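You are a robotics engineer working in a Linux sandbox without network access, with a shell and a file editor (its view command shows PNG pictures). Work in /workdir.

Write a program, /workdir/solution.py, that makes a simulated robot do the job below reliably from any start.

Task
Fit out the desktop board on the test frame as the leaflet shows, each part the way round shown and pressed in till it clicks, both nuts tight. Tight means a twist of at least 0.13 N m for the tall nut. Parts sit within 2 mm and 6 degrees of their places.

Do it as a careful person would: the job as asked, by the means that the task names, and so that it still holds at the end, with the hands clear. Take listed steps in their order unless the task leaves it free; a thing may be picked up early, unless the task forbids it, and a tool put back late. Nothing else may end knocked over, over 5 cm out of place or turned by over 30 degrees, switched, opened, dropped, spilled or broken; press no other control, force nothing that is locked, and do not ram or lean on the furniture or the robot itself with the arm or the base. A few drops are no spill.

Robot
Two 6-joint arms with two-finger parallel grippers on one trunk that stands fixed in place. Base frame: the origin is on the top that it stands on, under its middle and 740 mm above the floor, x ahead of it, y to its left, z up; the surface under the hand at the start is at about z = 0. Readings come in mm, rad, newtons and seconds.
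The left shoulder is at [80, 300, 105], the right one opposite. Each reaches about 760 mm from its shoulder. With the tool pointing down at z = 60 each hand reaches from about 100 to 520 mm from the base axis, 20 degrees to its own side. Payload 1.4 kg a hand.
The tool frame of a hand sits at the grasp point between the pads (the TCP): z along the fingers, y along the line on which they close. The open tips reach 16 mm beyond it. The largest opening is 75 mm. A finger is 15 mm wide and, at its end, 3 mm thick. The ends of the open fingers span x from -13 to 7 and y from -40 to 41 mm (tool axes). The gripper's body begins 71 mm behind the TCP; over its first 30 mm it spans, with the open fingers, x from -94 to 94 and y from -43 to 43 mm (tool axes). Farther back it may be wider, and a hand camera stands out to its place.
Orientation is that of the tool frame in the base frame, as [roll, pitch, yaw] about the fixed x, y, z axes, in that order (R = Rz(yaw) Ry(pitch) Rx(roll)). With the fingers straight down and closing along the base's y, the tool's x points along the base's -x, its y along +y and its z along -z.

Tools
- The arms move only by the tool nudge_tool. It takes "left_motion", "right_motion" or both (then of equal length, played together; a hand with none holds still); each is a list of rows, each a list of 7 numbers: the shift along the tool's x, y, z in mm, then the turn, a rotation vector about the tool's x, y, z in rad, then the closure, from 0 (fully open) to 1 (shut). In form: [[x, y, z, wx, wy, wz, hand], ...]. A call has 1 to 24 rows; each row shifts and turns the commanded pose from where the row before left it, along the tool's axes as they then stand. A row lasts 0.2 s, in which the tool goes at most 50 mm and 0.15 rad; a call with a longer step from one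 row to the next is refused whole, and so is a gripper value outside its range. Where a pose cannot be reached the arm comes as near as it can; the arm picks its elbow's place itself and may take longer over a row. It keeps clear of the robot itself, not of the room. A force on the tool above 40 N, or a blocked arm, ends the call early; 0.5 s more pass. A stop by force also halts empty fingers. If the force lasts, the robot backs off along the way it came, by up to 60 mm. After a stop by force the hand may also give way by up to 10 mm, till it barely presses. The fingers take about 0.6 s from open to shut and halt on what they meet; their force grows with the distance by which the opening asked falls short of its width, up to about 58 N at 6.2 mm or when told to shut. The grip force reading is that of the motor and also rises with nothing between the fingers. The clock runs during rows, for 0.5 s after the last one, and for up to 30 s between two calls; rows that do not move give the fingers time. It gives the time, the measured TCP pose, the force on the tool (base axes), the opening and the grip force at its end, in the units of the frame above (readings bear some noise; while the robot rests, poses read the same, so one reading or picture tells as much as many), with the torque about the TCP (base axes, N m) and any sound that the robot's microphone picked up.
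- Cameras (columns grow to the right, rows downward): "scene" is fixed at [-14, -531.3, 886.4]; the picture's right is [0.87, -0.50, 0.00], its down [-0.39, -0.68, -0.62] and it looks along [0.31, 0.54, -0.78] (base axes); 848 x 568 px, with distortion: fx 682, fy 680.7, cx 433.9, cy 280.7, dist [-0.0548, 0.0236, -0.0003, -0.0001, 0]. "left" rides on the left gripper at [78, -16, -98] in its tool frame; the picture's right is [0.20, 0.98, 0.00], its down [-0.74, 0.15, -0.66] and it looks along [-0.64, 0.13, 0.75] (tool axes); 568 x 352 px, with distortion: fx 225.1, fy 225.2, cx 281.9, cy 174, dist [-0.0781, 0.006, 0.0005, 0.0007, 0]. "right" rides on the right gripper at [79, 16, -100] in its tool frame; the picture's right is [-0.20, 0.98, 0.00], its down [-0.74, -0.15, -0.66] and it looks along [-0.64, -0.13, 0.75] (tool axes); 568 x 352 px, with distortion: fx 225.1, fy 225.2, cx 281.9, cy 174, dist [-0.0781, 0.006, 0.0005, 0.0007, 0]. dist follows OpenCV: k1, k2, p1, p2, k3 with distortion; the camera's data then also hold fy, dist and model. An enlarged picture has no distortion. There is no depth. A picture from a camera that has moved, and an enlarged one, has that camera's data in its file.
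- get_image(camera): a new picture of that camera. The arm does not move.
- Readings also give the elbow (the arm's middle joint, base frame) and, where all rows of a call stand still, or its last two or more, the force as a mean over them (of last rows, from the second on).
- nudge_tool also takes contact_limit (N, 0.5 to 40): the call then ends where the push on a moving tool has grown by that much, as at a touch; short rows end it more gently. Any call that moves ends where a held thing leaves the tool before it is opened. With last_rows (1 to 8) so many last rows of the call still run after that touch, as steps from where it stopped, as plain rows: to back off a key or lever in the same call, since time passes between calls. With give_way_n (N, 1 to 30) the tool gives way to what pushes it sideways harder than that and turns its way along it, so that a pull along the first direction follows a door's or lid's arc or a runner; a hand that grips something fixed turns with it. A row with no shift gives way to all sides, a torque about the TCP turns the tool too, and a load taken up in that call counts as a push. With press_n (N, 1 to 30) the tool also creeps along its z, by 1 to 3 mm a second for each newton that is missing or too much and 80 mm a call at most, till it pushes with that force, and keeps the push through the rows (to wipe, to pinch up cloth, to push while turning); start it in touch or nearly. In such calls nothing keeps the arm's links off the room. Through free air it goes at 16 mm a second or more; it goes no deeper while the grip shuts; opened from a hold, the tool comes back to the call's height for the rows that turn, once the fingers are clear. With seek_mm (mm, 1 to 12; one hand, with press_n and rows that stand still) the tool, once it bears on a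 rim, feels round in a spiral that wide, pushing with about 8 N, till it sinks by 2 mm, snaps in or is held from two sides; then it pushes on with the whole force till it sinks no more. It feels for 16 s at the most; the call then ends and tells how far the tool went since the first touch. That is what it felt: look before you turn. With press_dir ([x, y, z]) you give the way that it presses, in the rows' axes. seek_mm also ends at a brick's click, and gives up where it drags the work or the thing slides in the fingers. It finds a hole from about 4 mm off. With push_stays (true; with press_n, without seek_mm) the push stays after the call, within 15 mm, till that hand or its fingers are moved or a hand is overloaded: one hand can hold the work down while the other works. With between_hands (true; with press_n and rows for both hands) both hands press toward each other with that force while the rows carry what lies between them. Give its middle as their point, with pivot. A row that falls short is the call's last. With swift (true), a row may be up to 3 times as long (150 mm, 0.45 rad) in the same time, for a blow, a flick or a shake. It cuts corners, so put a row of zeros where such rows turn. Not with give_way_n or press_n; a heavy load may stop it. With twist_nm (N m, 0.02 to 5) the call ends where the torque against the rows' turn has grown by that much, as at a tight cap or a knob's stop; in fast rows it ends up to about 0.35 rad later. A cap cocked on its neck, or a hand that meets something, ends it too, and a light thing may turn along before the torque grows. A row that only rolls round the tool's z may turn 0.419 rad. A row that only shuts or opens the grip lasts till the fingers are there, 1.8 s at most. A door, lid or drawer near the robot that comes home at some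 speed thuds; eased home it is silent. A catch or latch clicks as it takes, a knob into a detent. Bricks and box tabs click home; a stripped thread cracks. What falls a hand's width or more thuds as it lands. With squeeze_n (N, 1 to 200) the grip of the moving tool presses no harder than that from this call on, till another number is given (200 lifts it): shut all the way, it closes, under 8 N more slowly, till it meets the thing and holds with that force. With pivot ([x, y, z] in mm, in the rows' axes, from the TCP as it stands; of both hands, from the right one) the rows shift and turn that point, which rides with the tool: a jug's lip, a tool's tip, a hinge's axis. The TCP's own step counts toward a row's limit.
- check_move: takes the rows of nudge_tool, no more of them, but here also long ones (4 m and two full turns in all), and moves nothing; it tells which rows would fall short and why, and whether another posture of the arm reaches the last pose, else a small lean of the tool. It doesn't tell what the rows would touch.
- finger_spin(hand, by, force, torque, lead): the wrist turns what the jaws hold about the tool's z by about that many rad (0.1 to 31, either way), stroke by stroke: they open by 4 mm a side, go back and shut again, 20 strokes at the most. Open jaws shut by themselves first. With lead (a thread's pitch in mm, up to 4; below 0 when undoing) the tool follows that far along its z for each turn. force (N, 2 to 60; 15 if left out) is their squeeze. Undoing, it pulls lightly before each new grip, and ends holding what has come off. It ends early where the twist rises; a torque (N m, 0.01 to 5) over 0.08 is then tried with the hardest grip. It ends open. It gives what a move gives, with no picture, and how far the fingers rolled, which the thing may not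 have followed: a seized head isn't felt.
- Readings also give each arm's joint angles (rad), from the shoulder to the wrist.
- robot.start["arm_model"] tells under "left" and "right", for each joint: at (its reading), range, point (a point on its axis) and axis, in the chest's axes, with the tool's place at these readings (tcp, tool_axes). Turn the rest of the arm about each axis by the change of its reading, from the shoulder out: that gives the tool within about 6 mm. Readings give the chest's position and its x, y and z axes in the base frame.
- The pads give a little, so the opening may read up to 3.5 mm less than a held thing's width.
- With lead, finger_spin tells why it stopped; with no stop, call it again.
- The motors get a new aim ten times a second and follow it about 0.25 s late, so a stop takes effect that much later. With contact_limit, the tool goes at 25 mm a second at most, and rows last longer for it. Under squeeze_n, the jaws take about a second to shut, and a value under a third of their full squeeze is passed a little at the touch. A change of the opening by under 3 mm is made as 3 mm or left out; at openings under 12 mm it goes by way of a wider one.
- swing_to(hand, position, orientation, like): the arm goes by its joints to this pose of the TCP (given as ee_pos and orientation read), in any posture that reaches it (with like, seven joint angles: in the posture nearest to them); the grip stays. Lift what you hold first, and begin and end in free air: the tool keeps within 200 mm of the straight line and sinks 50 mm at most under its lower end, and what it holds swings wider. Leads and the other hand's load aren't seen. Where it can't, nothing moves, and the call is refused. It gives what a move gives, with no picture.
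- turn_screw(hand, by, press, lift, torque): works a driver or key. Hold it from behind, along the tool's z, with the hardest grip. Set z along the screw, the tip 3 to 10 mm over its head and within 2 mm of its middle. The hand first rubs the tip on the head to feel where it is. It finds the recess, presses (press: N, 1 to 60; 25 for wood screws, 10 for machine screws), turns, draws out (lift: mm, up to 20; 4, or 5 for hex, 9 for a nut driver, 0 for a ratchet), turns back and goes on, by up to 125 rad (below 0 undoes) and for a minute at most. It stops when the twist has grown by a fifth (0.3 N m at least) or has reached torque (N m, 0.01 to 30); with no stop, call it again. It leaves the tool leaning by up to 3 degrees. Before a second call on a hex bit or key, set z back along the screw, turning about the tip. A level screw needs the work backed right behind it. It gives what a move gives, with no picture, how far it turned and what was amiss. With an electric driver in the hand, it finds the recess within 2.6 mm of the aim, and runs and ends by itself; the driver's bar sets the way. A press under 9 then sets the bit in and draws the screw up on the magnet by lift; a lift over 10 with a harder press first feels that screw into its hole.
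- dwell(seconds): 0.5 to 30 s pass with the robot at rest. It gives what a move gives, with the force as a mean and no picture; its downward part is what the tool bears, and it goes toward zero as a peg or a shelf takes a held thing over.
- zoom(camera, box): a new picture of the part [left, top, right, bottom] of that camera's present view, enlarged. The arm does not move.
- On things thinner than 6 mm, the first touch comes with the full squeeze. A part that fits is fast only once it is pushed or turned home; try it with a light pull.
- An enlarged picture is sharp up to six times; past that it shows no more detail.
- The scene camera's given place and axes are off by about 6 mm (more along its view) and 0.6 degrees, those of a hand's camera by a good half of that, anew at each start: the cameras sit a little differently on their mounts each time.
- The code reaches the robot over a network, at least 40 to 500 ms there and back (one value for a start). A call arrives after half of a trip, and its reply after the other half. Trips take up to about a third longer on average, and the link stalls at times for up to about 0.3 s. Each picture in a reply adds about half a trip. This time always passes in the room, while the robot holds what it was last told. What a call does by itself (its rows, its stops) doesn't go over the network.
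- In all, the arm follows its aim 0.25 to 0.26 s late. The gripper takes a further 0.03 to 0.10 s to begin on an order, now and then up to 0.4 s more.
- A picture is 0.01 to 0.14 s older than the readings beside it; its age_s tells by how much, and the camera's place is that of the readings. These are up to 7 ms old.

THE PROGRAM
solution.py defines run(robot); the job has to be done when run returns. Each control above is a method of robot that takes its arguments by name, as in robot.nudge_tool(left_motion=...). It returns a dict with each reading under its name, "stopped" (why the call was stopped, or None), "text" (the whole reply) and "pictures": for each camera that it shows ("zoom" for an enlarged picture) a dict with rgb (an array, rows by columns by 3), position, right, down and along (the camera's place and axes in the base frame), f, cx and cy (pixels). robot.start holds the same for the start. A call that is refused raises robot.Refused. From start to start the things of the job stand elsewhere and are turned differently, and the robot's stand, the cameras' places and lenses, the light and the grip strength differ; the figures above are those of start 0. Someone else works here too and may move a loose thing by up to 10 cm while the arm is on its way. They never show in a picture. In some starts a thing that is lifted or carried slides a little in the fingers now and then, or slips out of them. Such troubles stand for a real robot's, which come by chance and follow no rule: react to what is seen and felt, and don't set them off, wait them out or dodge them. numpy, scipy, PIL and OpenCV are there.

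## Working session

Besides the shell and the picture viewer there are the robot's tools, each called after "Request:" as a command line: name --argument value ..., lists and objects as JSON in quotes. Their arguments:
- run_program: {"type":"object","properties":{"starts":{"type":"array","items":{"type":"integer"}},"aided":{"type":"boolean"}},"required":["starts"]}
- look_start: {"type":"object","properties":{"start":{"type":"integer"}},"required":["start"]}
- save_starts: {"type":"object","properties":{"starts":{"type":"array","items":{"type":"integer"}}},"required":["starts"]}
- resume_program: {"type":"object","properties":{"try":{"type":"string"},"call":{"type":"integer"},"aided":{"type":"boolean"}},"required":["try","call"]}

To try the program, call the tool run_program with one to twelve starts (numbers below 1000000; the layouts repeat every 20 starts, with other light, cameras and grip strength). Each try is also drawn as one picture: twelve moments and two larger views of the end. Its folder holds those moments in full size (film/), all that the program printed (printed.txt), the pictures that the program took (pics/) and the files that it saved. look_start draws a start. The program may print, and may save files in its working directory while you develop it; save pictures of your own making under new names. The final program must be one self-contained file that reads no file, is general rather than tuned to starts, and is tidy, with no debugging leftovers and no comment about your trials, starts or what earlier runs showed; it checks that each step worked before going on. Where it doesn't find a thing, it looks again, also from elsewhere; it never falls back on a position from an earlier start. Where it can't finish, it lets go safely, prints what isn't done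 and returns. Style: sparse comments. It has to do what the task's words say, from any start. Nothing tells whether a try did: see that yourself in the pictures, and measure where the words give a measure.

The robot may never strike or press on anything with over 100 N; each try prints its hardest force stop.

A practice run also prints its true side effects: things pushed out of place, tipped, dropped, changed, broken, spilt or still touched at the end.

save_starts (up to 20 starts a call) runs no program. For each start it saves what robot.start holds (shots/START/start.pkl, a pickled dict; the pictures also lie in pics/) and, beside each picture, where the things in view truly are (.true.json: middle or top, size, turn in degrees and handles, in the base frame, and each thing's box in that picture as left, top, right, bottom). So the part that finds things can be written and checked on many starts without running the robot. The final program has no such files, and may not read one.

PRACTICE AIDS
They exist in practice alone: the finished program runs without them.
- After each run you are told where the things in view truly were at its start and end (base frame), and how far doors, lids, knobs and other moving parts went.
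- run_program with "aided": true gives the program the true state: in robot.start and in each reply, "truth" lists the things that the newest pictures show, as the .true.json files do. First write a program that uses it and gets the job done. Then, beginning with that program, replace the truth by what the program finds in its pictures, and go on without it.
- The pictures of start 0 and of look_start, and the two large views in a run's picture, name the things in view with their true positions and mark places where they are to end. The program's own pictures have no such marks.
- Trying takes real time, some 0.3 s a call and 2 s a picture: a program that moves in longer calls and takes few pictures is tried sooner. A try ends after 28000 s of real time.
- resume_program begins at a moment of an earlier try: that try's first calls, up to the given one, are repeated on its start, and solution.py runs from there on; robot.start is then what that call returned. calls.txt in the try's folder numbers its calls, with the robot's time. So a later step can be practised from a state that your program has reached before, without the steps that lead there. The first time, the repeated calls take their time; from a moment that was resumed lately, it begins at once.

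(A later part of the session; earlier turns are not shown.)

```bash
cd /workdir; cat src/h_survey.py src/i_plan.py
```

```text
# ---------------------------------------------------------------- calibration and survey

# Targets on an arm's own side: x, y, distance, the way to the camera, and the wrist's roll.
BOARD_LOOKS = ((0, 10, 250, (-0.3, 0.3, 1), -1.3), (0, 0, 220, (-0.9, 0.2, 1), -0.2), (0, 10, 230, (0, 0.9, 1), 1.3))
AREA_LOOKS = ((-140, 80, 270, (0, 0, 1), 0.8), (30, 220, 260, (0, 0, 1), 0.8), (20, 390, 260, (0, 0, 1), 0.8),
              (-130, 410, 250, (0, 0.2, 1), 1.2), (-130, 240, 250, (0.1, 0, 1), -1.2), (-20, 300, 280, (0, 0, 1), -1.2))


class Surveyor(Rig):
    """Learns the arms' errors from pictures of the fingers and the board."""

    def look_down(self, arm, x, y, distance, way, roll):
        way, target = unit(np.array(way) * [1, -arm.side, 1]), np.array([[x, -arm.side * y, 10]])
        self.visit(arm, target, [distance, distance - 45],
                   lambda ways, q: 8 * (1 - ways @ way) + 0.5 * abs(q[:, 5] - roll))
        return target

    def fit_mount(self, arm):
        """Finds the camera's true place on the hand from the fingers' outlines."""
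        spread, views, found = np.array([4, 4, 7, 0.006, 0.006, 0.006]), [], []
        for opening in 30, OPEN:
            self.jaws(arm, opening)
            views.append(self.snap(arm, [154, 110, 414, 271]))
        behind = (TABLE, pose(rx(PI), (0, 0, 200)))
        for depth in -1.3, 0, 1.3:
            x = np.array([0, 0, depth, 0, 0, 0])
            for blur in stages(4, 0.2):
                for view in views:
                    view.C = arm.stated_mount @ step(spread * x)
                edges = [Edges(view, [(view.own[0][0], HERE), behind], 4) for view in views]
                edges = [e.search(2.5 * blur * e.scale) for e in edges]
                x = solve(edges, lambda x: [inv(arm.stated_mount @ step(spread * x))] * len(edges), x, [blur] * 4)[0]
            mount = arm.stated_mount @ step(spread * x)
            found.append((share([e.match(inv(mount)) for e in edges]), depth, mount))
        quality, _, mount = max(found)
        if quality > 0.6:
            arm.mount = mount
        return quality > 0.6

    def register(self, arm, view):
        """Fits a view to the fixtures and lets the arm learn from it."""
        start, doubt, found = view.C, arm.doubt(), []
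        edges = Edges(view, [(FIXTURES, HERE)] + self.loose() + view.hidden_by())
        slid = edges.slide(22 * edges.scale)[::-1] * [1, -1] / view.f
        for turn in (0, 0), slid, (0.04, 0), (-0.04, 0), (0, 0.04), (0, -0.04):
            blur = float(np.sqrt(np.trace(doubt[:3, :3]) + 250 ** 2 * np.trace(doubt[3:, 3:])))
            view.C = start @ pose(rmat([*turn, 0]))
            found.append((*fit_camera(view, 3 * np.linalg.cholesky(doubt), min(0.7 * blur, 8), self.loose()), view.C))
            if found[-1][0] > 0.66:
                break
            doubt = doubt + np.diag(np.repeat([3, 0.01], 3) ** 2)
        quality, covariance, C = max(found, key=lambda f: f[0])
        if quality > 0.56:
            arm.learn(C, covariance)
        view.C = view.rough = C if quality > 0.56 else start
        return quality > 0.56

    def meet_board(self, arm):
        """The first sight of the board, and of the arm's own fingers."""
        for way in (-0.25, 0.1, 1), (-0.2, 0.4, 1), (-0.6, 0.3, 1), (-0.3, -0.1, 1), (0, 0.7, 1):
            self.look_down(arm, 0, 0, 380, way, 0)
            view = self.snap(arm)
            green = view.rgb[greenness(view.rgb) > 0.1]
            if len(green) > 2000:
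                arm.gain *= np.float32(np.array(MAT) / np.median(green, 0))
            if arm.mount is arm.stated_mount and not self.fit_mount(arm):
                continue
            view = self.snap(arm)
            mat = find_mat(view)
            arm.rough_base = inv(mat) @ arm.rough_base
            view.C = arm.tool @ arm.eye
            if norm(mat[:3, 3]) < 45 and self.register(arm, view):
                return
        raise Trouble("the board is not to be seen")

    def survey(self, arm, looks):
        views = []
        for look in looks:
            with suppress(Trouble):
                views.append(self.shoot(arm, self.look_down(arm, *look), 125))
                self.register(arm, views[-1])
        return views

    def calibrate(self):
        views = []
        self.park(self.right)
        for arm in self.arms:
            self.meet_board(arm)
            if not arm.other.sightings:
                arm.other.rough_base = arm.base
            views += self.survey(arm, BOARD_LOOKS + AREA_LOOKS)
            self.park(arm)
        return views


# ---------------------------------------------------------------- planning grips

STANDOFF, LIFT, HANDOVER = 28.0, 30.0, 1.6


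@lru_cache(maxsize=None)
def clears_part(arm, part, grip, slack):
    """Whether a hand that opens by slack touches the part with its pads only."""
    hand = hand_model(arm.side, round(grip.width + 1), slack=slack)
    return hand.distance(app(inv(grip.G), part.shape.cloud(2.5)), 1) > 0.1


@lru_cache(maxsize=None)
def middle_grips(arm, part):
    """A sample of the grips in which a hand may hold a part between two handovers, with their costs."""
    grips = (part.grips[k] for k in np.random.default_rng(2).permutation(len(part.grips)))
    return [(grip.cost, grip) for grip in itertools.islice((g for g in grips if clears_part(arm, part, g, 12.0)), 150)]


def hands_apart(arm, grip, other):
    """The room between two hands on one part."""
    M, rooms = inv(grip.G) @ other.G, []
    for side, a, b, T in (arm.side, grip, other, M), (-arm.side, other, grip, inv(M)):
        hand = hand_model(side, round(a.width), slack=12.0)
        rooms.append(hand.distance(app(T, hand_cloud(-side, b.width)), 8))
        if rooms[-1] < 1.5:
            break
    return min(rooms)


class Planner(Surveyor):
    """Chooses grips: one to pick a part up, one to fit it, and handovers between them."""

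    def access(self, arm, part, T, grip, scene):
        """The cost of a grip on a part at T, and how wide to open for it."""
        tool = T @ grip.G
        q = arm.joints(np.array([tool, tool @ shift(0, 0, -STANDOFF), shift(0, 0, LIFT) @ tool]))
        cost, best = grip.cost + np.mean(strain(q)), (np.inf, None)
        cost += sum(2 * np.exp(-np.sum((gap(tool, T) / np.array([20, 0.5])) ** 2)) for T in self.mishaps)
        if np.isfinite(cost) and Posture(arm, q[0], grip.width).room(scene, 2) > 0:
            for slack, extra in (16.0, 0), (10.0, 0.15), (6.0, 0.5):
                opening = min(grip.width + slack, OPEN)
                if cost + extra < best[0] and clears_part(arm, part, grip.plain, slack):
                    room = Posture(arm, q[0], opening).room(scene, 4)
                    if room > 0:
                        best = min(best, (cost + extra + 0.9 / (room + 0.5) - 0.2, opening))
        return best

    def options(self, arm, part, T, grips, fitting, most):
        """Costs of the grips that an arm can have on a part at T, the cheapest first."""
        if not grips:
            return []
        scene, tools = self.scene(part), T @ np.array([grip.G for grip in grips])
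        lean = np.arccos(np.clip(-tools[:, 2, 2], -1, 1))
        penalty = np.where(lean < part.lean, 4 * lean ** 2, np.inf) if fitting else lean ** 2
        rough = np.nan_to_num(penalty + strain(arm.joints(tools)) + [grip.cost for grip in grips], nan=np.inf,
                              posinf=np.inf)
        found = []
        for k in np.argsort(rough):
            if len(found) == most or rough[k] == np.inf:
                break
            cost = self.access(arm, part, T, grips[k], scene)[0]
            if cost < np.inf:
                found.append((cost + penalty[k], grips[k]))
        return sorted(found, key=lambda option: option[0])

    def meeting(self, arm, part, grip, other):
        """The part's pose in which it can pass from the arm's grip to the other arm's, or None."""
        chance = np.random.default_rng(1)
        T = arm.base @ pose(Rotation.random(6000, chance).as_matrix(),
                            chance.uniform([140, -110, 130], [300, 110, 260], (6000, 3))) @ shift(-part.shape.centre)
        back = shift(0, 0, -STANDOFF - 10)
        q = [hand.joints(T @ g.G @ move) for move in (HERE, back) for hand, g in ((arm, grip), (arm.other, other))]
        cost = sum(map(strain, q)) / 2 + 0.1 * sum(np.sum((j[:, 4:] - [PI / 2, 0]) ** 2, 1) for j in q[:2])
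        cost = np.nan_to_num(cost + (T[:, 2, 3] - 100) / 400, nan=np.inf, posinf=np.inf)
        scene = self.scene(part)
        for k in np.argsort(cost)[:60]:
            if cost[k] < np.inf:
                a, b = Posture(arm, q[0][k], grip.width), Posture(arm.other, q[1][k], other.width + 16)
                if (min(a.cloud[:, 2].min(), b.cloud[:, 2].min()) > 45 and a.links_apart(b) > 5
                        and min(a.room(scene, 25), b.room(scene, 25)) >= 25):
                    return T[k]
        return None

    def relay(self, part, hands, layers, bound):
        """The cheapest way through layers of (cost, grip), one for each hand in turn; handovers are tested lazily."""
        grips = [[grip for _, grip in layer] for layer in layers]
        costs = [np.array([cost for cost, _ in layer]) for layer in layers]
        axes = [np.array([grip.G[:3, 2] for grip in layer]) for layer in grips]
        steps, tested = [np.where(a @ b.T < 0.55, HANDOVER, np.inf) for a, b in zip(axes, axes[1:])], set()
        for _ in range(4000):
            totals = [costs[0]]
            for cost, matrix in zip(costs[1:], steps):
                totals.append(np.min(totals[-1][:, None] + matrix, 0) + cost)
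            way = [totals[-1].argmin()]
            if totals[-1][way[0]] >= bound:
                break
            for total, matrix in zip(totals[-2::-1], steps[::-1]):
                way.insert(0, np.argmin(total + matrix[:, way[0]]))
            tests = [(stage, k, way[k], way[k + 1]) for stage in (0, 1) for k in range(len(steps))]
            stage, k, i, j = test = next((test for test in tests if test not in tested), (None,) * 4)
            if stage is None:
                return totals[-1].min(), [(hand, layer[i]) for hand, layer, i in zip(hands, grips, way)]
            tested.add(test)
            if stage == 0:
                room = hands_apart(hands[k], grips[k][i], grips[k + 1][j])
                steps[k][i, j] += 2 / room - 0.25 if room >= 1.5 else np.inf
            elif self.meeting(hands[k], part, grips[k][i], grips[k + 1][j]) is None:
                steps[k][i, j] = np.inf
        return np.inf, None

    def plan(self, part, T=None):
        """The cheapest chain of (arm, grip) to the part's seat, from the pose T or else from its holder; or None."""
        ends, starts, plans = {}, {}, [(np.inf, None)]
        for arm in self.arms:
            fitting = [grip for grip in part.grips if grip.fits]
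            found = self.options(arm, part, part.above(part.drop), fitting, True, 72 // part.turns)
            ends[arm] = [(cost, grip.moved(S @ grip.G)) for cost, grip in found for S in part.twins]
            if T is not None:
                starts[arm] = self.options(arm, part, T, part.grips, False, 100)
                costs = {grip: cost - grip.cost for cost, grip in ends[arm]}
                direct = [(cost + costs[grip], grip) for cost, grip in self.options(arm, part, T, list(costs), False, 40)]
            else:
                starts[arm] = [(0.0, part.grip)] * (part.holder is arm)
                direct = [(cost - 1, part.grip) for cost, _ in self.endings(part)] * (part.holder is arm)
            plans += [(cost, [(arm, grip)]) for cost, grip in direct]
        best = min(plans, key=lambda plan: plan[0])
        for count, arm in itertools.product((1, 2, 3), self.arms):
            hands = [arm, arm.other] * 2
            if starts[arm] and ends[hands[count]] and count * HANDOVER + 0.3 < best[0]:
                layers = [starts[arm], *(middle_grips(hand, part) for hand in hands[1:count]), ends[hands[count]]]
                best = min(best, self.relay(part, hands, layers, best[0] - 0.3), key=lambda plan: plan[0])
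        self.cost = best[0]
        return best[1]

    def endings(self, part):
        """The ways to seat a part as it is held: their costs, and its grip as seen from the seat."""
        grips = [part.grip.moved(S @ part.grip.G) for S in part.twins if part.grip.fits]
        return self.options(part.holder, part, part.above(part.drop), grips, True, 24)

    def lodgings(self, arm, part, grip):
        """Poses in which a hand can lay a part on a free place of the mat: the handiest first, aslant if need be."""
        rests = (np.array(part.rests)[:, None] @ part.twins[:, :3, :3]).reshape(-1, 3, 3)
        rests = rests[np.argsort(rests[:, 2] @ grip.G[:3, 2], kind="stable")[:4]]
        places, scene = plane((-130, -350), (111, 351), 20, MAT_Z).reshape(-1, 1, 3), self.scene(part)
        others = cKDTree(np.vstack([app(T, shape.cloud(6)) for shape, T in self.loose(part) + [(HOLDERS, HERE)]])[:, :2])
        for slant in 0, 0.5, 1:
            R = np.array([rmat(slant * unit(np.cross(EZ, rest @ grip.G[:3, 2]))) @ rest for rest in rests])
            R = (rz(np.arange(12) * PI / 6)[:, None] @ R).reshape(-1, 3, 3)
            P = (part.outline(HERE) - part.shape.centre) @ np.swapaxes(R, 1, 2)
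            T = pose(R, places - R @ part.shape.centre - P[..., 2].min(1)[:, None] * EZ).reshape(-1, 4, 4)
            room = others.query((places[:, None] + P)[..., :2], distance_upper_bound=25)[0].min(-1).ravel()
            tools = T @ grip.G
            cost = (strain(arm.joints(tools)) + 2 * tools[:, 2, 2] - np.minimum(room, 25) / 10
                    + np.hypot(T[:, 0, 3] + 20, abs(T[:, 1, 3]) - 230) / 150)
            cost = np.where((room > 7 + 8 * slant) & (abs(T[:, 1, 3]) > 140) & np.isfinite(cost), cost, np.inf)
            yield from (T[k] for k in np.argsort(cost)[:150]
                        if cost[k] < np.inf and self.access(arm, part, T[k], grip, scene)[1])
```

```bash
cd /workdir; cat src/j_handle.py src/k_fit.py
```

```text
# ---------------------------------------------------------------- handling parts

SURE, DOUBTFUL = 0.68, 0.57


def widen(spread, move, turn):
    return np.linalg.cholesky(spread @ spread.T + np.diag(np.repeat([move, turn], 3) ** 2))


def settled(part, T):
    """A lying part's pose, moved to where it touches the bench if it nearly does."""
    room = clearance(app(T, part.shape.cloud(2.5)), [(FIXTURES, HERE), (TABLE, HERE)], 5)
    return shift(0, 0, -room) @ T if abs(room) < 4 and ground(*T[:2, 3]) < 0 else T


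def slides(part):
    """Poses that a held part may have after sliding between the pads."""
    pads = part.holder.tool @ shift(0, 0, 10)
    return [pads @ pose(ry(turn), move) @ inv(pads) @ part.now
            for turn in (0, 0.2, -0.2, 0.5, -0.5) for move in (0 * EZ, 6 * EZ, -5 * EZ, 6 * EX, -6 * EX)][1:]


class Handler(Planner):
    """Picks parts up, passes them between the hands and lays them down, by sight."""

    def around(self, part):
        return [(TABLE, HERE)] + self.loose(part)

    def nearer_arm(self, p):
        return self.left if app(inv(self.left.base), p)[1] > 0 else self.right

    def aim(self, arm, part, points, cost, later=None):
        """Takes the arm's camera to where it sees the points well."""
        near = max(140.0, 1.3 * norm(np.ptp(points, axis=0)))
        self.visit(arm, points, near + np.array([0, 50, 110, 190]), cost, [part], later)

    def inspect(self, part):
        """Fits a part that is not held to two close pictures from different sides."""
        arm = self.nearer_arm(part.T[:3, 3])
        self.park(arm.other)
        views, points, first = [], part.outline(), np.zeros(3)
        for _ in range(2):
            self.aim(arm, part, points, lambda ways, q: 6 * (ways[:, 2] - 0.8) ** 2 + 3 * (ways @ first - 0.45) ** 2)
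            views.append(self.shoot(arm, points, 18))
            first = unit(views[-1].C[:3, 3] - points.mean(0))
        fits = [try_pose(part.shape, part.T @ pose(rz(roll)), views, self.around(part), blur, 0.3)
                for roll in part.rolls for blur in (2.5, 5)]
        if max(fit.trust for fit in fits) < SURE:
            fits += [try_pose(part.shape, shift(move) @ turned(part.T, rz(turn), points.mean(0)), views, self.around(part),
                              2.5, 0.3) for move in (6 * EX, -6 * EX, 6 * EY, -6 * EY) for turn in (0.25, -0.25)]
        return max(fits, key=lambda fit: fit.trust)

    def sight(self, part, arms, points, spares, blur, anchor=True):
        """Fits a part and the cameras to new pictures, and corrects the arms' places by that."""
        holder, views = part.holder, []
        for arm in arms:
            views += [self.shoot(arm, P, spare, arm) for P, spare in zip(points, spares)]
        for view in views:
            view.doubt = np.diag(np.repeat([0.4 + 0.6 * blur, 0.002 + 0.003 * blur], 3))

        def fit_from(T, spread, blur):
            return Fit(part.shape, T, spread, views, self.around(part), blur, anchor, holder, 0.2)

        if part.planted and not holder:
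            fits = [fit_from(T, spread_of(T, 0.5, 2.5, 0.03, 0.03), blur) for T in (part.T, part.seat)]
        else:
            fits = [fit_from(part.now @ pose(rz(roll)), part.spread, blur) for roll in (part.rolls if holder else [0])]
        fit = max(fits, key=lambda fit: fit.edges + 0.03 * (fit is fits[0]))
        if holder and fit.edges < 0.6:
            other = max((fit_from(T, widen(part.spread, 2, 0.06), 2.5) for T in slides(part)), key=lambda f: f.edges)
            fit = other if other.edges > fit.edges + 0.06 else fit
        fit.good = fit.edges > 0.45 and fit.colours > 0.25
        if fit.good:
            for arm, move in {view.arm: C @ inv(view.rough) for view, C in zip(views, fit.cameras)}.items():
                arm.fix = rigid(move @ arm.fix)
            part.T, part.spread = rigid(fit.T), widen(fit.spread, 0.1, 0.003)
            if holder:
                part.in_hand = inv(holder.tool) @ part.T
                part.grip = part.grip.moved(inv(part.in_hand))
        return fit

    def close_on(self, arm, part, grip):
        """Takes an open hand from its standoff to the grip, by sight, and shuts it; on a wide part gently at first."""
        for back in 12, 0:
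            if not self.sight(part, [arm] + [part.holder] * bool(part.holder), [part.outline()], [10],
                              2.5 if back else 1, part.holder is None).good:
                raise Trouble(f"the {part.name} is not where it was")
            self.line(arm, part.T @ grip.G @ shift(0, 0, -back), 4 if back else 2)
        for squeeze in (9, 200) if grip.width > 16 else (200,):
            if self.jaws(arm, 0, squeeze_n=squeeze)["stopped"] or arm.opening > grip.width + 3.5:
                raise Trouble(f"the fingers do not shut on the {part.name}")
        if arm.opening < grip.least - 4:
            raise Trouble(f"the {part.name} is not between the fingers")

    def take_up(self, arm, part, grip):
        if part.holder:
            part.holder.load = None
        pads = inv(arm.tool) @ part.T @ grip.G
        pads = turned(pads, swing(pads[:3, 1], EY), app(pads, 8 * EZ))
        pads[1, 3] = 0
        arm.load, part.holder, part.in_hand, part.grip = part, arm, pads @ inv(grip.G), grip
        part.spread = widen(part.spread, 1.0, 0.04)

    def check_hold(self, part):
        """Measures how a part sits in the hand, with the other hand's camera too if need be."""
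        arm = part.holder
        if self.sight(part, [arm], [part.outline()], [10], 2, False).good:
            return
        own = unit((arm.tool @ arm.eye)[:3, 3] - part.now[:3, 3])
        self.aim(arm.other, part, part.outline(), lambda ways, q: 3 * (ways @ own) ** 2)
        if not self.sight(part, self.arms, [part.outline()], [25], 3, False).good:
            if arm.opening > 1:
                self.lay_down(part)
            else:
                self.release(arm)
            part.lost = True
            raise Trouble(f"the {part.name} is not seen in the hand")

    def grasp(self, part, arm, grip):
        opening = self.access(arm, part, part.T, grip, self.scene(part))[1]
        self.park(arm.other)
        self.jaws(arm, opening)
        self.mishaps.append(part.T @ grip.G)
        self.travel(arm, arm.joints(part.T @ grip.G @ shift(0, 0, -STANDOFF)))
        self.close_on(arm, part, grip)
        self.take_up(arm, part, grip)

    def pick(self, part, arm, grip):
        self.grasp(part, arm, grip)
        self.line(arm, shift(0, 0, LIFT) @ arm.tool, 6)
        self.check_hold(part)
        self.mishaps.pop()

    def hand_over(self, part, grip):
        giver, taker = part.holder, part.holder.other
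        T = self.meeting(giver, part, part.grip, grip)
        if T is None:
            raise Trouble(f"the hands find no place to pass the {part.name}")
        self.park(taker)
        self.travel(giver, giver.joints(T @ part.grip.G))
        part.T = part.now
        self.jaws(taker, min(grip.width + 12, OPEN))
        self.travel(taker, taker.joints(part.T @ grip.G @ shift(0, 0, -STANDOFF - 10)))
        self.close_on(taker, part, grip)
        self.take_up(taker, part, grip)
        self.jaws(giver, min(giver.opening + 14, OPEN))
        self.line(giver, giver.tool @ shift(0, 0, -STANDOFF - 10), 10)
        self.check_hold(part)

    def let_go(self, part):
        arm = part.holder
        opening = self.access(arm, part, shift(0, 0, 1) @ part.now, part.grip, self.scene(part))[1]
        self.release(arm)
        self.jaws(arm, opening or min(part.grip.width + 7, OPEN))
        self.line(arm, arm.tool @ shift(0, 0, -STANDOFF), 8)

    def lay_down(self, part):
        """Puts a held part on the mat, if possible where a way to its seat starts."""
        arm, places = part.holder, list(itertools.islice(self.lodgings(part.holder, part, part.grip), 5))
        if not places:
            raise Trouble(f"there is no place to lay the {part.name}")
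        T = next((T for T in places if self.plan(part, T)), places[0])
        self.park(arm.other)
        self.travel(arm, arm.joints(shift(0, 0, LIFT) @ T @ part.grip.G))
        self.line(arm, shift(0, 0, 1.5) @ T @ part.grip.G, 3)
        self.let_go(part)


# ---------------------------------------------------------------- fitting parts

# A row's turn of a nut, how far the thread takes it in that turn, and the twist that counts as tight.
STROKE, LEAD, TIGHT = 0.143, 0.016, 0.25


class Fitter(Handler):
    """Brings held parts into their sockets, presses them home and tightens the nuts."""
    eyes = ()

    @staticmethod
    def foot(part):
        """Points around the part's foot, from its socket's rim up to where it hovers."""
        P = part.shape.cloud(part.shape.radius / 3)
        P = P[P[:, 2] < 9] * [1, 1, 0]
        return np.vstack([app(part.above(height), P) for height in (part.entry, part.entry + 10)])

    def watch(self, part, blur=1.2):
        """Measures a part at its socket."""
        part.spread = widen(part.spread, 0.3 * blur, 0.008 * blur)
        points = [np.vstack([part.outline(), self.foot(part)]), self.foot(part)]
        if not any(self.sight(part, self.eyes, points, [30, 5], b).good for b in (blur, 4)):
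            raise Trouble(f"the {part.name} is not seen at its socket")
        return part.offset()

    def second_eye(self, arm, part):
        """Brings the other hand's camera to where it sees the socket from another side."""
        own, self.eyes = unit((arm.tool @ arm.eye)[:3, 3] - part.seat[:3, 3]), [arm]
        later = arm.joints(part.above(part.drop) @ part.grip.G) if part.holder else None
        with suppress(Trouble):
            self.aim(arm.other, part, self.foot(part),
                     lambda ways, q: 3 * (ways @ own) ** 2 + 3 * (ways[:, 2] - 0.45) ** 2, later)
            self.eyes = self.arms

    def stands(self, part):
        """Whether fresh looks from two sides show a part in its socket."""
        arm = self.nearer_arm(part.seat[:3, 3])
        self.park(arm.other)
        self.aim(arm, part, part.outline(), lambda ways, q: 4 * (ways[:, 2] - 0.75) ** 2)
        self.second_eye(arm, part)
        with suppress(Trouble):
            self.watch(part, 2.5)
            return part.entered()
        return False

    def fit_for_socket(self, part):
        """The best grip, as seen from the seat, that a held part's present one amounts to."""
        for _, grip in self.endings(part):
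            return grip
        raise Trouble(f"the {part.name} has shifted in the fingers")

    def hover(self, part):
        """Carries the part over its socket."""
        arm, grip = part.holder, self.fit_for_socket(part)
        part.grip, part.in_hand = grip, inv(grip.G)
        part.spread = widen(np.zeros((6, 6)), 1.0, 0.03)
        self.park(arm.other)
        self.travel(arm, arm.joints(part.above(part.entry + 24) @ grip.G))
        self.check_hold(part)
        self.fit_for_socket(part)
        part.spread = widen(part.spread, 1.5, 0.03)
        self.second_eye(arm, part)

    def steer(self, part, height):
        """Lines a held part up with its socket, at a height over its seat."""
        arm = part.holder
        for k in range(9):
            aside, above, lean = self.watch(part, 1.2 if k > 1 else 2.5)
            if aside < 0.55 + 0.1 * k and lean < 0.02 + 0.003 * k and abs(above - height) < 2.5:
                return
            if not k:
                self.fit_for_socket(part)
            T = part.above(height) @ part.grip.G
            if k > 1 and aside < 2.5:
                T[:2, 3] -= 0.45 * (part.seat - part.T)[:2, 3]
            self.descend(arm, T)
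        raise Trouble(f"the {part.name} does not line up with its socket")

    def insert(self, part):
        arm = part.holder
        for _ in range(4):
            self.steer(part, part.entry + 3)
            if part.drop:
                self.line(arm, shift(0, 0, part.drop - part.offset()[1]) @ arm.tool, 1)
            else:
                self.press(arm, 6, 6 + int(part.entry / 2))
            if part.clicks:
                part.T, part.planted = part.seat, True
                return
            aside, above, _ = self.watch(part, 2.5)
            part.planted = part.entered() or bool(part.drop) and aside < 1 and above < part.entry + 0.6
            if part.planted:
                return
            self.line(arm, shift(0, 0, max(part.entry + 6 - above, 4)) @ arm.tool, 2)
        raise Trouble(f"the {part.name} does not enter its socket")

    def push(self, part, arm, most):
        """Presses ever harder till the part clicks, and takes the push off again."""
        clicks = part.clicks
        for force in 14, 22, 30:
            if force <= most and part.clicks == clicks:
                self.press(arm, force, 8)
        with suppress(Trouble):
            for _ in range(most - 30):
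                if part.clicks != clicks or norm(arm.force) > most - 4:
                    break
                self.line(arm, shift(0, 0, -1.5) @ arm.tool, 0.6)
        self.press(arm, 1, 6)

    def shove(self, part, grips, most):
        """Takes hold of a part that stands in its socket, and pushes it down."""
        options = [(cost, arm, grip) for arm in self.arms
                   for cost, grip in self.options(arm, part, part.T, grips, True, 4)]
        if not options:
            raise Trouble(f"no hand can take hold of the {part.name}")
        _, arm, grip = min(options, key=lambda option: option[0])
        self.grasp(part, arm, grip)
        self.mishaps.pop()
        self.push(part, arm, most)
        self.let_go(part)
        self.eyes = [arm]

    def fingertips(self, part, spot):
        """The arm and the pose for pressing on a spot with shut fingers."""
        leans = [rx(a) @ ry(b) for a, b in itertools.product(np.arange(-4, 5) * 0.13, repeat=2)]
        R = (np.array(leans)[:, None] @ rz(np.arange(12) * PI / 6) @ ry(PI)).reshape(-1, 3, 3)
        T = pose(R, spot) @ shift(-0.7, 0, -TIP)
        q = np.array([arm.joints(T) for arm in self.arms])
        cost = np.nan_to_num(8 * (1 - R[:, 2, 2] ** 2) + strain(q) + 0.1 * abs(q[..., 5]), nan=np.inf, posinf=np.inf)
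        for k in np.argsort(cost, None)[:200]:
            i, j = divmod(k, len(T))
            if cost[i, j] < np.inf and Posture(self.arms[i], q[i, j], 0).room(self.scene(part), 3) > 2:
                return self.arms[i], T[j]
        raise Trouble(f"no fingertip can press the {part.name}")

    def poke(self, part, most):
        """Presses on the middle of a part's top."""
        spot = part.shape.high[2] * EZ
        arm, T = self.fingertips(part, app(part.T, spot))
        self.park(arm.other)
        self.jaws(arm, 0)
        self.travel(arm, arm.joints(shift(0, 0, 20) @ T))
        self.eyes = [arm]
        for height in 8, 1:
            self.watch(part, 2)
            self.line(arm, pose(T[:3, :3], app(part.T, spot) + height * EZ) @ shift(-0.7, 0, -TIP), 2)
        self.push(part, arm, most)
        self.line(arm, shift(0, 0, 30) @ arm.tool, 6)
        self.second_eye(arm, part)

    def sweep(self, part):
        """An arm, and the tool's poses in a nut's frame for the longest clockwise stroke it can make."""
        G = pose(rz(-STROKE * np.arange(44)) @ ry(PI), 33 * EZ) @ shift(1, 0, -TIP)
        scene, costs = self.scene(part), []
        for arm in self.arms:
            costs.append([strain(q) if np.isfinite(strain(q)) and Posture(arm, q, 28).room(scene, 2) > 1 else np.inf
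                          for q in arm.joints(part.seat @ G)])
        for length in 25, 19, 13, 8:
            strokes = (np.arange(len(G))[:, None] + np.arange(length)) % len(G)
            total = np.array(costs)[:, strokes].sum(-1)
            i, k = np.unravel_index(total.argmin(), total.shape)
            if total[i, k] < np.inf:
                return self.arms[i], G[strokes[k]]
        raise Trouble("no hand can turn the nut")

    def tighten(self, part):
        """Runs a nut down stroke by stroke, till it twice withstands a firm twist."""
        arm, G = self.sweep(part)
        self.park(arm.other)
        self.jaws(arm, 28)
        self.travel(arm, arm.joints(shift(0, 0, STANDOFF) @ part.above(part.offset()[1]) @ G[0]))
        self.eyes, stops = [arm], 0
        to_go = self.watch(part, 2.5)[1]
        self.line(arm, part.above(to_go + 10) @ G[0], 4)
        for _ in range(700 // len(G)):
            height = self.watch(part, 1.5)[1]
            if stops == 2 or not part.entered():
                break
            self.line(arm, part.above(height) @ G[0], 2)
            self.jaws(arm, 0, squeeze_n=200 if min(height, to_go) < 1.2 else 15)
            if not 13 < arm.opening < 20:
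                raise Trouble("the nut is not between the fingers")
            poses = [part.above(height - 0.3 - LEAD * k) @ T for k, T in enumerate(G)]
            resisted = "torque" in str(self.follow(arm, poses[1:], twist_nm=TIGHT)["stopped"])
            reached = int(np.argmin([gap(arm.tool, T)[1] for T in poses]))
            to_go -= LEAD * reached
            if not resisted or height > 1.5:
                stops = 0
            elif not stops or reached * STROKE < 1.2:
                stops += 1
            self.jaws(arm, 28)
            self.follow(arm, [shift(0, 0, min(1 + k, 4)) @ T for k, T in enumerate(poses[reached::-1][:24])])
        self.line(arm, shift(0, 0, STANDOFF) @ arm.tool, 6)
        if stops < 2 or height > 1.5 or not part.entered():
            raise Trouble("the nut does not come tight")
```

```bash
cd /workdir; cat src/l_job.py; cat src/c_parts.py
```

```text
# ---------------------------------------------------------------- the job

ATTEMPTS = 8
BENCH_AREA, WIDE_AREA = np.array([(-240, -460), (160, 460)]), np.array([(-290, -540), (210, 540)])
WIDE_LOOKS = ((-190, 0, 280, (0.2, 0.2, 1), 0), (90, 120, 280, (-0.3, 0, 1), 0), (70, 330, 280, (-0.3, 0, 1), 0),
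              (-60, 480, 280, (0, 0, 1), 0), (-210, 170, 260, (0.3, 0, 1), 0))


class Job(Fitter):
    """Finds the parts and fits them in the leaflet's order."""

    def __init__(self, robot):
        super().__init__(robot)
        self.things, self.first_views = [kind() for kind in KINDS], None
        for k, part in enumerate(self.things):
            part.seat = shift(part.seats[KINDS[:k].count(type(part))])

    def spot(self, parts, views, area):
        """Notes the likeliest places of parts that the views show, the big ones first."""
        relief, before = Relief(views, *area), self.first_views and Relief(self.first_views, *area)
        allowed = np.float32(bool(before) | (ground(relief.P[..., 0], relief.P[..., 1]) < 0))
        self.first_views = self.first_views or views
        for part in parts:
            part.T = None
        for part in sorted(parts, key=lambda part: -np.prod(part.shape.high - part.shape.low)):
            part.guesses = []
            for fit in search(part, relief, before, self.around(part), allowed):
                if fit.quality > 0.25 and all(np.any(gap(fit.T, T) > np.array([8, 0.5])) for T in part.guesses):
                    part.guesses.append(fit.T)
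            part.T, *part.guesses = part.guesses[:4] or [None]
            part.lost = False

    def look_near(self, part, p):
        """Searches around the place where a part was last."""
        arm = self.nearer_arm(p)
        self.park(arm.other)
        looks = [(p[0] + 45 * u, -arm.side * p[1] + 45 * v, 260, (0.25 * u, 0.25 * v, 1), 0.6 * u * v) for u, v in CORNERS]
        area = np.clip(p[:2] + [[-170], [170]], *WIDE_AREA)
        self.spot([part], self.survey(arm, looks), area)

    def look_everywhere(self):
        views = []
        for arm in self.arms:
            self.park(arm.other)
            views += self.survey(arm, BOARD_LOOKS + AREA_LOOKS + WIDE_LOOKS)
        self.spot([part for part in self.things if not (part.done or part.holder)], views, WIDE_AREA)

    def confirm(self, part):
        """Looks closely at the part's likeliest places, till it is seen at one."""
        best = 0.0, None, None
        for T in [part.T] * (part.T is not None and not part.lost) + part.guesses:
            if best[0] < SURE and clearance(app(T, part.shape.centre)[None], self.loose(part), 1) > -1:
                part.T, part.lost = T, False
                with suppress(Trouble):
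                    fit = self.inspect(part)
                    best = max(best, (fit.trust, fit.T, fit.spread), key=lambda found: found[0])
        part.guesses, part.lost = [], best[0] < DOUBTFUL
        if not part.lost:
            part.T, part.spread = settled(part, rigid(best[1])), best[2]
        return not part.lost

    def locate(self, part):
        last = part.T
        if self.confirm(part):
            return
        if last is not None:
            self.look_near(part, last[:3, 3])
        if not self.confirm(part):
            self.look_everywhere()
            if not self.confirm(part):
                raise Trouble(f"the {part.name} is not to be found")

    def neighbours(self, part):
        """The loose parts that lie on a part, and those that lie near it."""
        P, others = app(part.T, part.shape.cloud(part.shape.radius / 6)), []
        for other in self.things:
            if other.T is not None and not (other is part or other.done or other.lost):
                others.append((clearance(P, [(other.shape, other.T)], 40), other))
        near = [other for room, other in sorted(others, key=lambda other: other[0]) if room < 40]
        above = pose(DOWN, P.mean(0) + 2000 * EZ)
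        return [o for o in near if self.hidden(above, P, [(o.shape, o.T)], -1e4 * np.eye(3)) > 0.06], near

    def move_aside(self, part):
        """Lays a part somewhere handier, if any grip on it is to be had."""
        options = [(cost, arm, grip) for arm in self.arms
                   for cost, grip in self.options(arm, part, part.T, part.grips, False, 8)]
        for _, arm, grip in sorted(options, key=lambda option: option[0]):
            if next(self.lodgings(arm, part, grip), None) is not None:
                self.pick(part, arm, grip)
                self.lay_down(part)
                return True
        return False

    def fetch(self, part):
        """Picks a part up; what is in the way of that is moved first."""
        for _ in range(4):
            over, near = self.neighbours(part)
            chain = None if over else self.plan(part, part.T)
            if chain:
                return self.pick(part, *chain[0])
            if over or not self.move_aside(part):
                if not any(self.confirm(other) and self.move_aside(other) for other in over + near):
                    break
            self.locate(part)
        raise Trouble(f"no hand can pick the {part.name} up")

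    def bring(self, part):
        """Passes a held part on till it is held for fitting, and sets it into its socket."""
        for _ in range(6):
            chain = self.plan(part)
            if not chain or len(chain) == 1:
                break
            self.hand_over(part, chain[1][1])
        if not chain or len(chain) > 1:
            self.lay_down(part)
            raise Trouble(f"the {part.name} has to be gripped anew")
        self.hover(part)
        self.insert(part)
        if part.first_push and not part.clicks:
            self.push(part, part.holder, part.first_push)
        self.let_go(part)

    def height(self, part):
        """How far a part in its socket stands above its seat."""
        aside, above, lean = self.watch(part, 2.5)
        if not (part.entered() or part.clicks and aside < 2.2 and lean < 0.14):
            raise Trouble(f"the {part.name} is not in its socket")
        return above

    def drive_home(self, part):
        """Presses a part that stands in its socket till it has clicked and is seen to be down."""
        holds = part.holds or [None]
        for k, (most, grips) in enumerate(itertools.product((30, 40, 40), holds)):
            above = self.height(part)
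            if above < (1.3 if k < len(holds) else 2.2) and (part.clicks or not part.snaps):
                return
            most = 22 if part.clicks or not part.snaps else most
            if grips:
                self.shove(part, grips, most)
            else:
                self.poke(part, most)
        if self.height(part) > (2.2 if part.clicks else 0.7):
            raise Trouble(f"the {part.name} does not go home")

    def withdraw(self):
        """Frees the arms after a mishap: an empty hand opens a little and backs out, a full one lifts."""
        for arm in sorted(self.arms, key=lambda arm: bool(arm.load)):
            with suppress(Trouble):
                if arm.load and arm.load.planted:
                    self.let_go(arm.load)
                elif arm.load:
                    if self.posture(arm).cloud[:, 2].min() < 25:
                        self.line(arm, shift(0, 0, LIFT) @ arm.tool, 6)
                else:
                    if arm.closure == 1:
                        self.jaws(arm, min(arm.opening + 10, OPEN))
                    posture = self.posture(arm)
                    if min(posture.room(self.scene(), 15), posture.apart(self.posture(arm.other), 15)) < 15:
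                        self.line(arm, arm.tool @ shift(0, 0, -STANDOFF), 6)

    def attempt(self, part):
        for arm in self.arms:
            if arm.load:
                self.check_hold(arm.load)
            if arm.load not in (None, part):
                self.lay_down(arm.load)
        if not (part.holder or part.planted and self.stands(part)):
            part.planted = False
            self.locate(part)
            part.planted = part.entered() and self.stands(part)
            if not part.planted:
                part.clicks = 0
                self.fetch(part)
        if part.holder:
            self.bring(part)
        if isinstance(part, Nut):
            self.tighten(part)
        else:
            self.drive_home(part)

    def fit(self, part):
        self.current = part
        if isinstance(part, Fan):
            cooler = next(thing for thing in self.things if isinstance(thing, Cooler))
            part.seat = shift(*cooler.T[:2, 3], part.seat[2, 3])
        for _ in range(ATTEMPTS):
            try:
                self.attempt(part)
                part.done = True
                return
            except (Trouble, ValueError) as trouble:
                print(f"{part.name}: {trouble}")
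                self.withdraw()
        raise Trouble(f"the {part.name} could not be fitted")

    def work(self):
        self.spot(self.things, self.calibrate(), BENCH_AREA)
        for part in self.things:
            self.fit(part)

    def clear_hands(self):
        self.withdraw()
        for arm in self.arms:
            with suppress(Trouble):
                if arm.load:
                    self.lay_down(arm.load)
        for arm in self.arms * 2:
            with suppress(Trouble):
                self.park(arm)


def run(robot):
    job = Job(robot)
    try:
        job.work()
    except Trouble as trouble:
        print(f"Stopped: {trouble}.")
    job.clear_hands()
    undone = [part.name for part in job.things if not part.done]
    print("Not done: " + ", ".join(undone) + "." if undone else "The board is fitted out.")


# ---------------------------------------------------------------- parts
# A part's frame has the axes that it has when fitted, and sits at the middle of its foot.

UP, DOWN, FACES, ENDS = np.eye(3), rx(PI), [rx(PI / 2), rx(-PI / 2)], [ry(PI / 2), ry(-PI / 2)]
LEVEL = rz(np.arange(12) * PI / 12)[..., 0]


class Grip:
    """A way to hold a part: the tool's pose G in the part's frame, and the width between the pads."""

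    def __init__(self, G, width, cost, fits, least, plain=None):
        self.G, self.width, self.cost, self.fits, self.least, self.plain = G, width, cost, fits, least, plain or self

    def moved(self, G):
        return Grip(G, self.width, self.cost, self.fits, self.least, self.plain)


def pinches(point, axes, width, reaches=(8, 4.5), cost=0.0, fits=False, least=None):
    """Grips from all round a closing axis, whose fingertips reach so far beyond the point."""
    grips = []
    for y, k, reach, flip in itertools.product(np.reshape(axes, (-1, 3)), range(24), reaches, (1, -1)):
        z = rmat(y * k * PI / 12) @ (EY if y[2] else -EZ)
        G = pose(np.c_[np.cross(flip * y, z), flip * y, z], point) @ shift(1, 0, reach - TIP)
        grips.append(Grip(G, width, cost + 0.08 * (reaches[0] - reach), fits, least or width))
    return grips


class Part:
    """A thing to fit, at one of its seats; its foot meets the socket entry mm above the seat.

    It looks alike when turned about z by one of its turns. Rests are the ways it may lie, tumbles further ways after
    a fall, and holders where it may stand.
    It is pushed in with up to first_push N as it is carried, and then in its holds or, without any, on its top.
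    """
    name, solids, grips, seats, rests, tumbles, holders, holds = "", [], [], [], [UP], [], [], []
    turns, entry, lean, drop, rolls, shiny, snaps, first_push = 1, 0.0, 0.7, 0.0, [0], False, True, 36

    def __init__(self):
        self.shape, self.twins = Shape(self.solids, self.shiny), pose(rz(np.arange(self.turns) * 2 * PI / self.turns))
        self.T = self.spread = self.seat = self.holder = self.in_hand = self.grip = None
        self.sole = self.shape.V[self.shape.V[:, 2] < 0.1] * (self.turns < 8)
        self.guesses, self.clicks = [], 0
        self.lost = self.planted = self.done = False

    def above(self, height):
        return self.seat @ shift(0, 0, height)

    @property
    def now(self):
        return self.T if self.holder is None else self.holder.tool @ self.in_hand

    def offset(self):
        """How far the foot is beside its seat and above it, and how much the part leans."""
        T = max((inv(self.seat) @ self.T @ twin for twin in self.twins), key=lambda T: T[0, 0])
        miss = app(T, self.sole) - self.sole
        return np.hypot(miss[:, 0], miss[:, 1]).max(), miss[:, 2].max(), angle(T[:3, 2], EZ)

    def entered(self):
        aside, above, lean = self.offset()
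        return aside < 1.7 and above < self.entry - 0.7 and lean < 0.14

    def outline(self, T=None):
        return app(self.now if T is None else T, self.shape.cloud(self.shape.radius / 2))


class Processor(Part):
    name, seats, holders, entry, tumbles = "processor", [(CPU_X, CPU_Y, 4)], [(-95, 175, -13.5)], 2.6, [DOWN]
    solids = (prism([(-18.75, -18.75), (18.75, -18.75), (18.75, 18.75), (-12.75, 18.75), (-18.75, 12.75)], 0, 1.4, GREEN)
              + prism([(-12.75, 18.75), (-18.75, 12.75), (-18.75, 7.75), (-7.75, 18.75)], 1.4, 1.45, ORANGE)
              + prism(rounded(1, -1, 28.1, 28.1, 3), 1.4, 3.95, STEEL, round_=True))
    grips, drop, snaps, first_push = pinches((0, 0, 0.6), [EX, EY], 37.5, (1.6,), fits=True), 1.5, False, 0


class Cooler(Part):
    name, seats, turns, entry, snaps, first_push = "cooler", [(CPU_X, CPU_Y, 8.2)], 2, 11, False, 14
    tumbles = [DOWN, ry(PI / 2), rx(1.0)]
    solids = box(0, 0, 54, 54, 0, 30, STEEL, top=GREY) + box(0, 0, 16, 94, 0.15, 3.05, STEEL)
    for y in -40, 40:
        solids += rod(0, y, 5.1, 3.05, 3.1, DARK, 12)
    for u, v in CORNERS:
        solids += box(22.6 * u, 26.2 * v, 8.6, 1.5, 30, 34, DARK) + box(26.2 * u, 22.6 * v, 1.5, 8.6, 30, 34, DARK)
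    grips = pinches((0, 0, 23), EX, 54, (7,), fits=True) + pinches((0, 0, 23), EY, 54, (7,), 0.3, True)


class Nut(Part):
    name, seats, turns, entry, lean, shiny = "nut", [(CPU_X, y, 11.2) for y in STUD_Y], 24, 8.7, 0.2, True
    rests, holders, first_push = [ry(1.5), ry(1.25), ry(1.8), UP, DOWN], [(-95, y, MAT_Z) for y in (250, 305)], 0
    solids = rod(0, 0, 11, 0, 32, STEEL) + rod(0, 0, 17.8, 32, 43.9, STEEL) + rod(0, 0, 4.7, -0.05, 43.95, DARK, 12)
    grips = pinches((0, 0, 38), LEVEL, 17.8, (7, 4.5), fits=True)
    for z in 22, 13, 5:
        grips += pinches((0, 0, z), LEVEL, 11, (8, 4.5, 3), (22 - z) / 30)


class Fan(Part):
    name, seats, turns, entry, first_push, tumbles = "fan", [(CPU_X, CPU_Y, 38.2)], 4, 3.8, 22, [DOWN, rx(PI / 2)]
    solids = (prism(rounded(0, 0, 50, 50, 3), 0, 15, BLACK, top=(.2, .2, .2), round_=True)
              + rod(0, 0, 46.8, 15, 15.03, BLACK, 28) + rod(0, 0, 19.1, 15, 15.06, RED))
    grips = pinches((0, 0, 9.5), [EX, EY], 50, (5.5, 3), fits=True)


class Memory(Part):
    name, seats, entry, first_push = "memory stick", [(-46, -24, 1.5), (-71, -24, 1.5)], 15.6, 14
    rests, tumbles, holders = ENDS, [DOWN], [(x, 250, MAT_Z) for x in (15, -35)]
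    holds = [pinches((0, y, 24), EX, 6.6, (7,)) for y in (-53, 53)]
    solids = (box(0, 0, 1.3, 133, 0, 31, GREEN) + box(0, 0, 6.6, 126, 7.3, 32, RED)
              + box(0, 37, 5.5, 38.2, 32, 32.05, WHITE) + box(0, 37, 6.7, 38.2, 13.2, 27.1, WHITE))
    grips = pinches((0, 0, 24), EX, 6.6, (8,), fits=True) + pinches((0, 0, 16), EZ, 32, (4,), 1.0)
    for y in -35, 35:
        grips += pinches((0, y, 24), EX, 6.6, (8,), 0.4) + pinches((0, y, 16), EZ, 32, (4, 2.5), 1.2)


class Power(Part):
    name, seats, rests, holders, entry = "power module", [(30, -90, 2)], [UP] + FACES, [(60, -315, MAT_Z)], 9
    solids = (prism([(-25.5, -4.2), (25.5, -4.2), (25.5, 4.2), (-21.8, 4.2), (-25.5, 0.5)], 0, 9.25, WHITE)
              + box(0, 0, 52, 11.2, 9.25, 15, WHITE) + block(-23, 23, -5.35, -1.2, 15, 37.9, BLACK)
              + prism(rounded(0, 2.6, 40.4, 5.3, 2.2), 15, 35.9, ORANGE, round_=True))
    grips = (pinches((0, 0, 28), EY, 10.6, (8,), fits=True) + pinches((0, -3, 28), EX, 46, (6, 2.5), 0.5, True)
             + pinches((0, 0, 9), EX, 52, (7, 4, 2.5), 0.2))
    for x in -15, 15:
        grips += pinches((x, 0, 9), EY, 11, (6,), 0.4) + pinches((x, -2.5, 19), EZ, 38, (6, 2.5), 0.8)
    holds = [[grip for grip in grips if grip.fits]]


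class Boot(Part):
    name, seats, rests, holders, turns, entry = "boot stick", [(68, -38, 3)], ENDS[:1], [(-70, -315, MAT_Z)], 2, 9.5
    tumbles, waist, cap = FACES[:1], rounded(0, 0, 9, 18, 2.9), rounded(0, 0, 6.6, 15.6, 1.7)
    solids = (box(0, 0, 4.55, 12, 0, 9.9, STEEL) + taper(cap, waist, 9.9, 11.1, YELLOW)
              + taper(waist, waist, 11.1, 46.75, YELLOW) + taper(waist, cap, 46.75, 48, YELLOW))
    grips = (pinches((0, 0, 39), EX, 9, (8,), fits=True) + pinches((0, 0, 39), EY, 18, (8, 3.5), 0.3, True)
             + pinches((0, 0, 18), EX, 9, cost=0.3) + pinches((0, 0, 18), EY, 18, (8, 3.5), 0.3))
    holds = [[grip for grip in grips if grip.fits]]


class Beeper(Part):
    name, seats, holders, turns, entry = "beeper", [(68, 25, 2)], [(-70, -245, MAT_Z)], 2, 7
    rests = [ry(lean) @ rz(roll) for lean in (1.35, 1.57, 1.9) for roll in (0, 0.8, 1.6, 2.4)] + [UP, DOWN]
    rolls = np.arange(4) * PI / 4
    solids = box(0, 0, 4, 9.9, 0, 11.6, BLACK) + rod(0, 0, 12, 11.6, 22.5, BLACK) + rod(0, 0, 2.5, 22.5, 22.55, WHITE, 12)
    grips = (pinches((0, 0, 17.5), LEVEL, 12, (4.5,), fits=True) + pinches((0, 0, 17.5), LEVEL, 12, (3,), 0.2)
             + pinches((0, 0, 4.3), LEVEL, 10.8, (4, 2.5), 0.2, least=4))


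class Graphics(Part):
    name, seats, rests, holders, entry = "graphics card", [(8, 66, 2.5)], FACES, [(20, -180, MAT_Z)], 7.1
    solids = (block(-42, 28.6, -0.8, 0.8, 0, 5.4, GOLD) + block(31.4, 42, -0.8, 0.8, 0, 5.4, GOLD)
              + box(0, 0, 84, 1.6, 5.4, 7.8, GREEN) + block(-72.2, 68, -0.8, 0.8, 7.8, 60, GREEN)
              + block(-44.4, 27.7, -10.7, -0.8, 14, 56.7, BLACK) + block(56, 68, -9.2, -0.8, 19.7, 45.8, BLUE)
              + block(68, 69.3, -15.3, 1.2, 7.9, 67.7, STEEL))
    grips = pinches((0, -4.95, 49), EY, 11.5, (8,), fits=True) + pinches((-8, -4.95, 21), EY, 11.5, (8,), 0.3)
    for x in -28, -8, 15:
        grips += pinches((x, 0, 30), EZ, 60, (6, 3), 0.6) + pinches((x, -7, 35.3), EZ, 42.7, (4.5,), 0.3)
    for x in -58, 42:
        grips += pinches((x, 0, 50), EY, 1.6, (8,), 1.0)
    grips += pinches((-57, 0, 33.9), EZ, 52.2, (6, 3), 1.8)
    holds = [pinches((x, -4.95, 49), EY, 11.5, (8,)) for x in (-28, 20)]


class Tester(Part):
    name, seats, rests, holders, entry = "test card", [(38, 92, 2.7)], FACES, [(60, -250, MAT_Z)], 7.2
    solids = (block(-12, 2.75, -0.8, 0.8, 0, 5.2, GOLD) + block(5.3, 12, -0.8, 0.8, 0, 5.2, GOLD)
              + box(0, 0, 24, 1.6, 5.2, 7.75, RED) + slab(rounded(-2, 31.6, 56, 47.7, 2), -0.8, 0.8, RED, round_=True)
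              + block(-16, 12, -7.1, -0.8, 33.7, 52.5, BLACK) + block(-12, 8, -2, -0.8, 12.3, 28.2, BLACK))
    grips = (pinches((0, -3.15, 45), EY, 7.9, (8,), fits=True) + pinches((-2, -0.6, 20), EY, 2.8, (7,), 0.4)
             + pinches((-4, 0, 27.7), EZ, 55.5, (5, 2.5), 1.0))
    for z in 18, 32:
        grips += pinches((-2, 0, z), EX, 56, (5, 2.5), 0.6)
    holds = [[grip for grip in grips if grip.fits]]


KINDS = Processor, Cooler, Nut, Nut, Fan, Memory, Memory, Power, Boot, Beeper, Graphics, Tester
```

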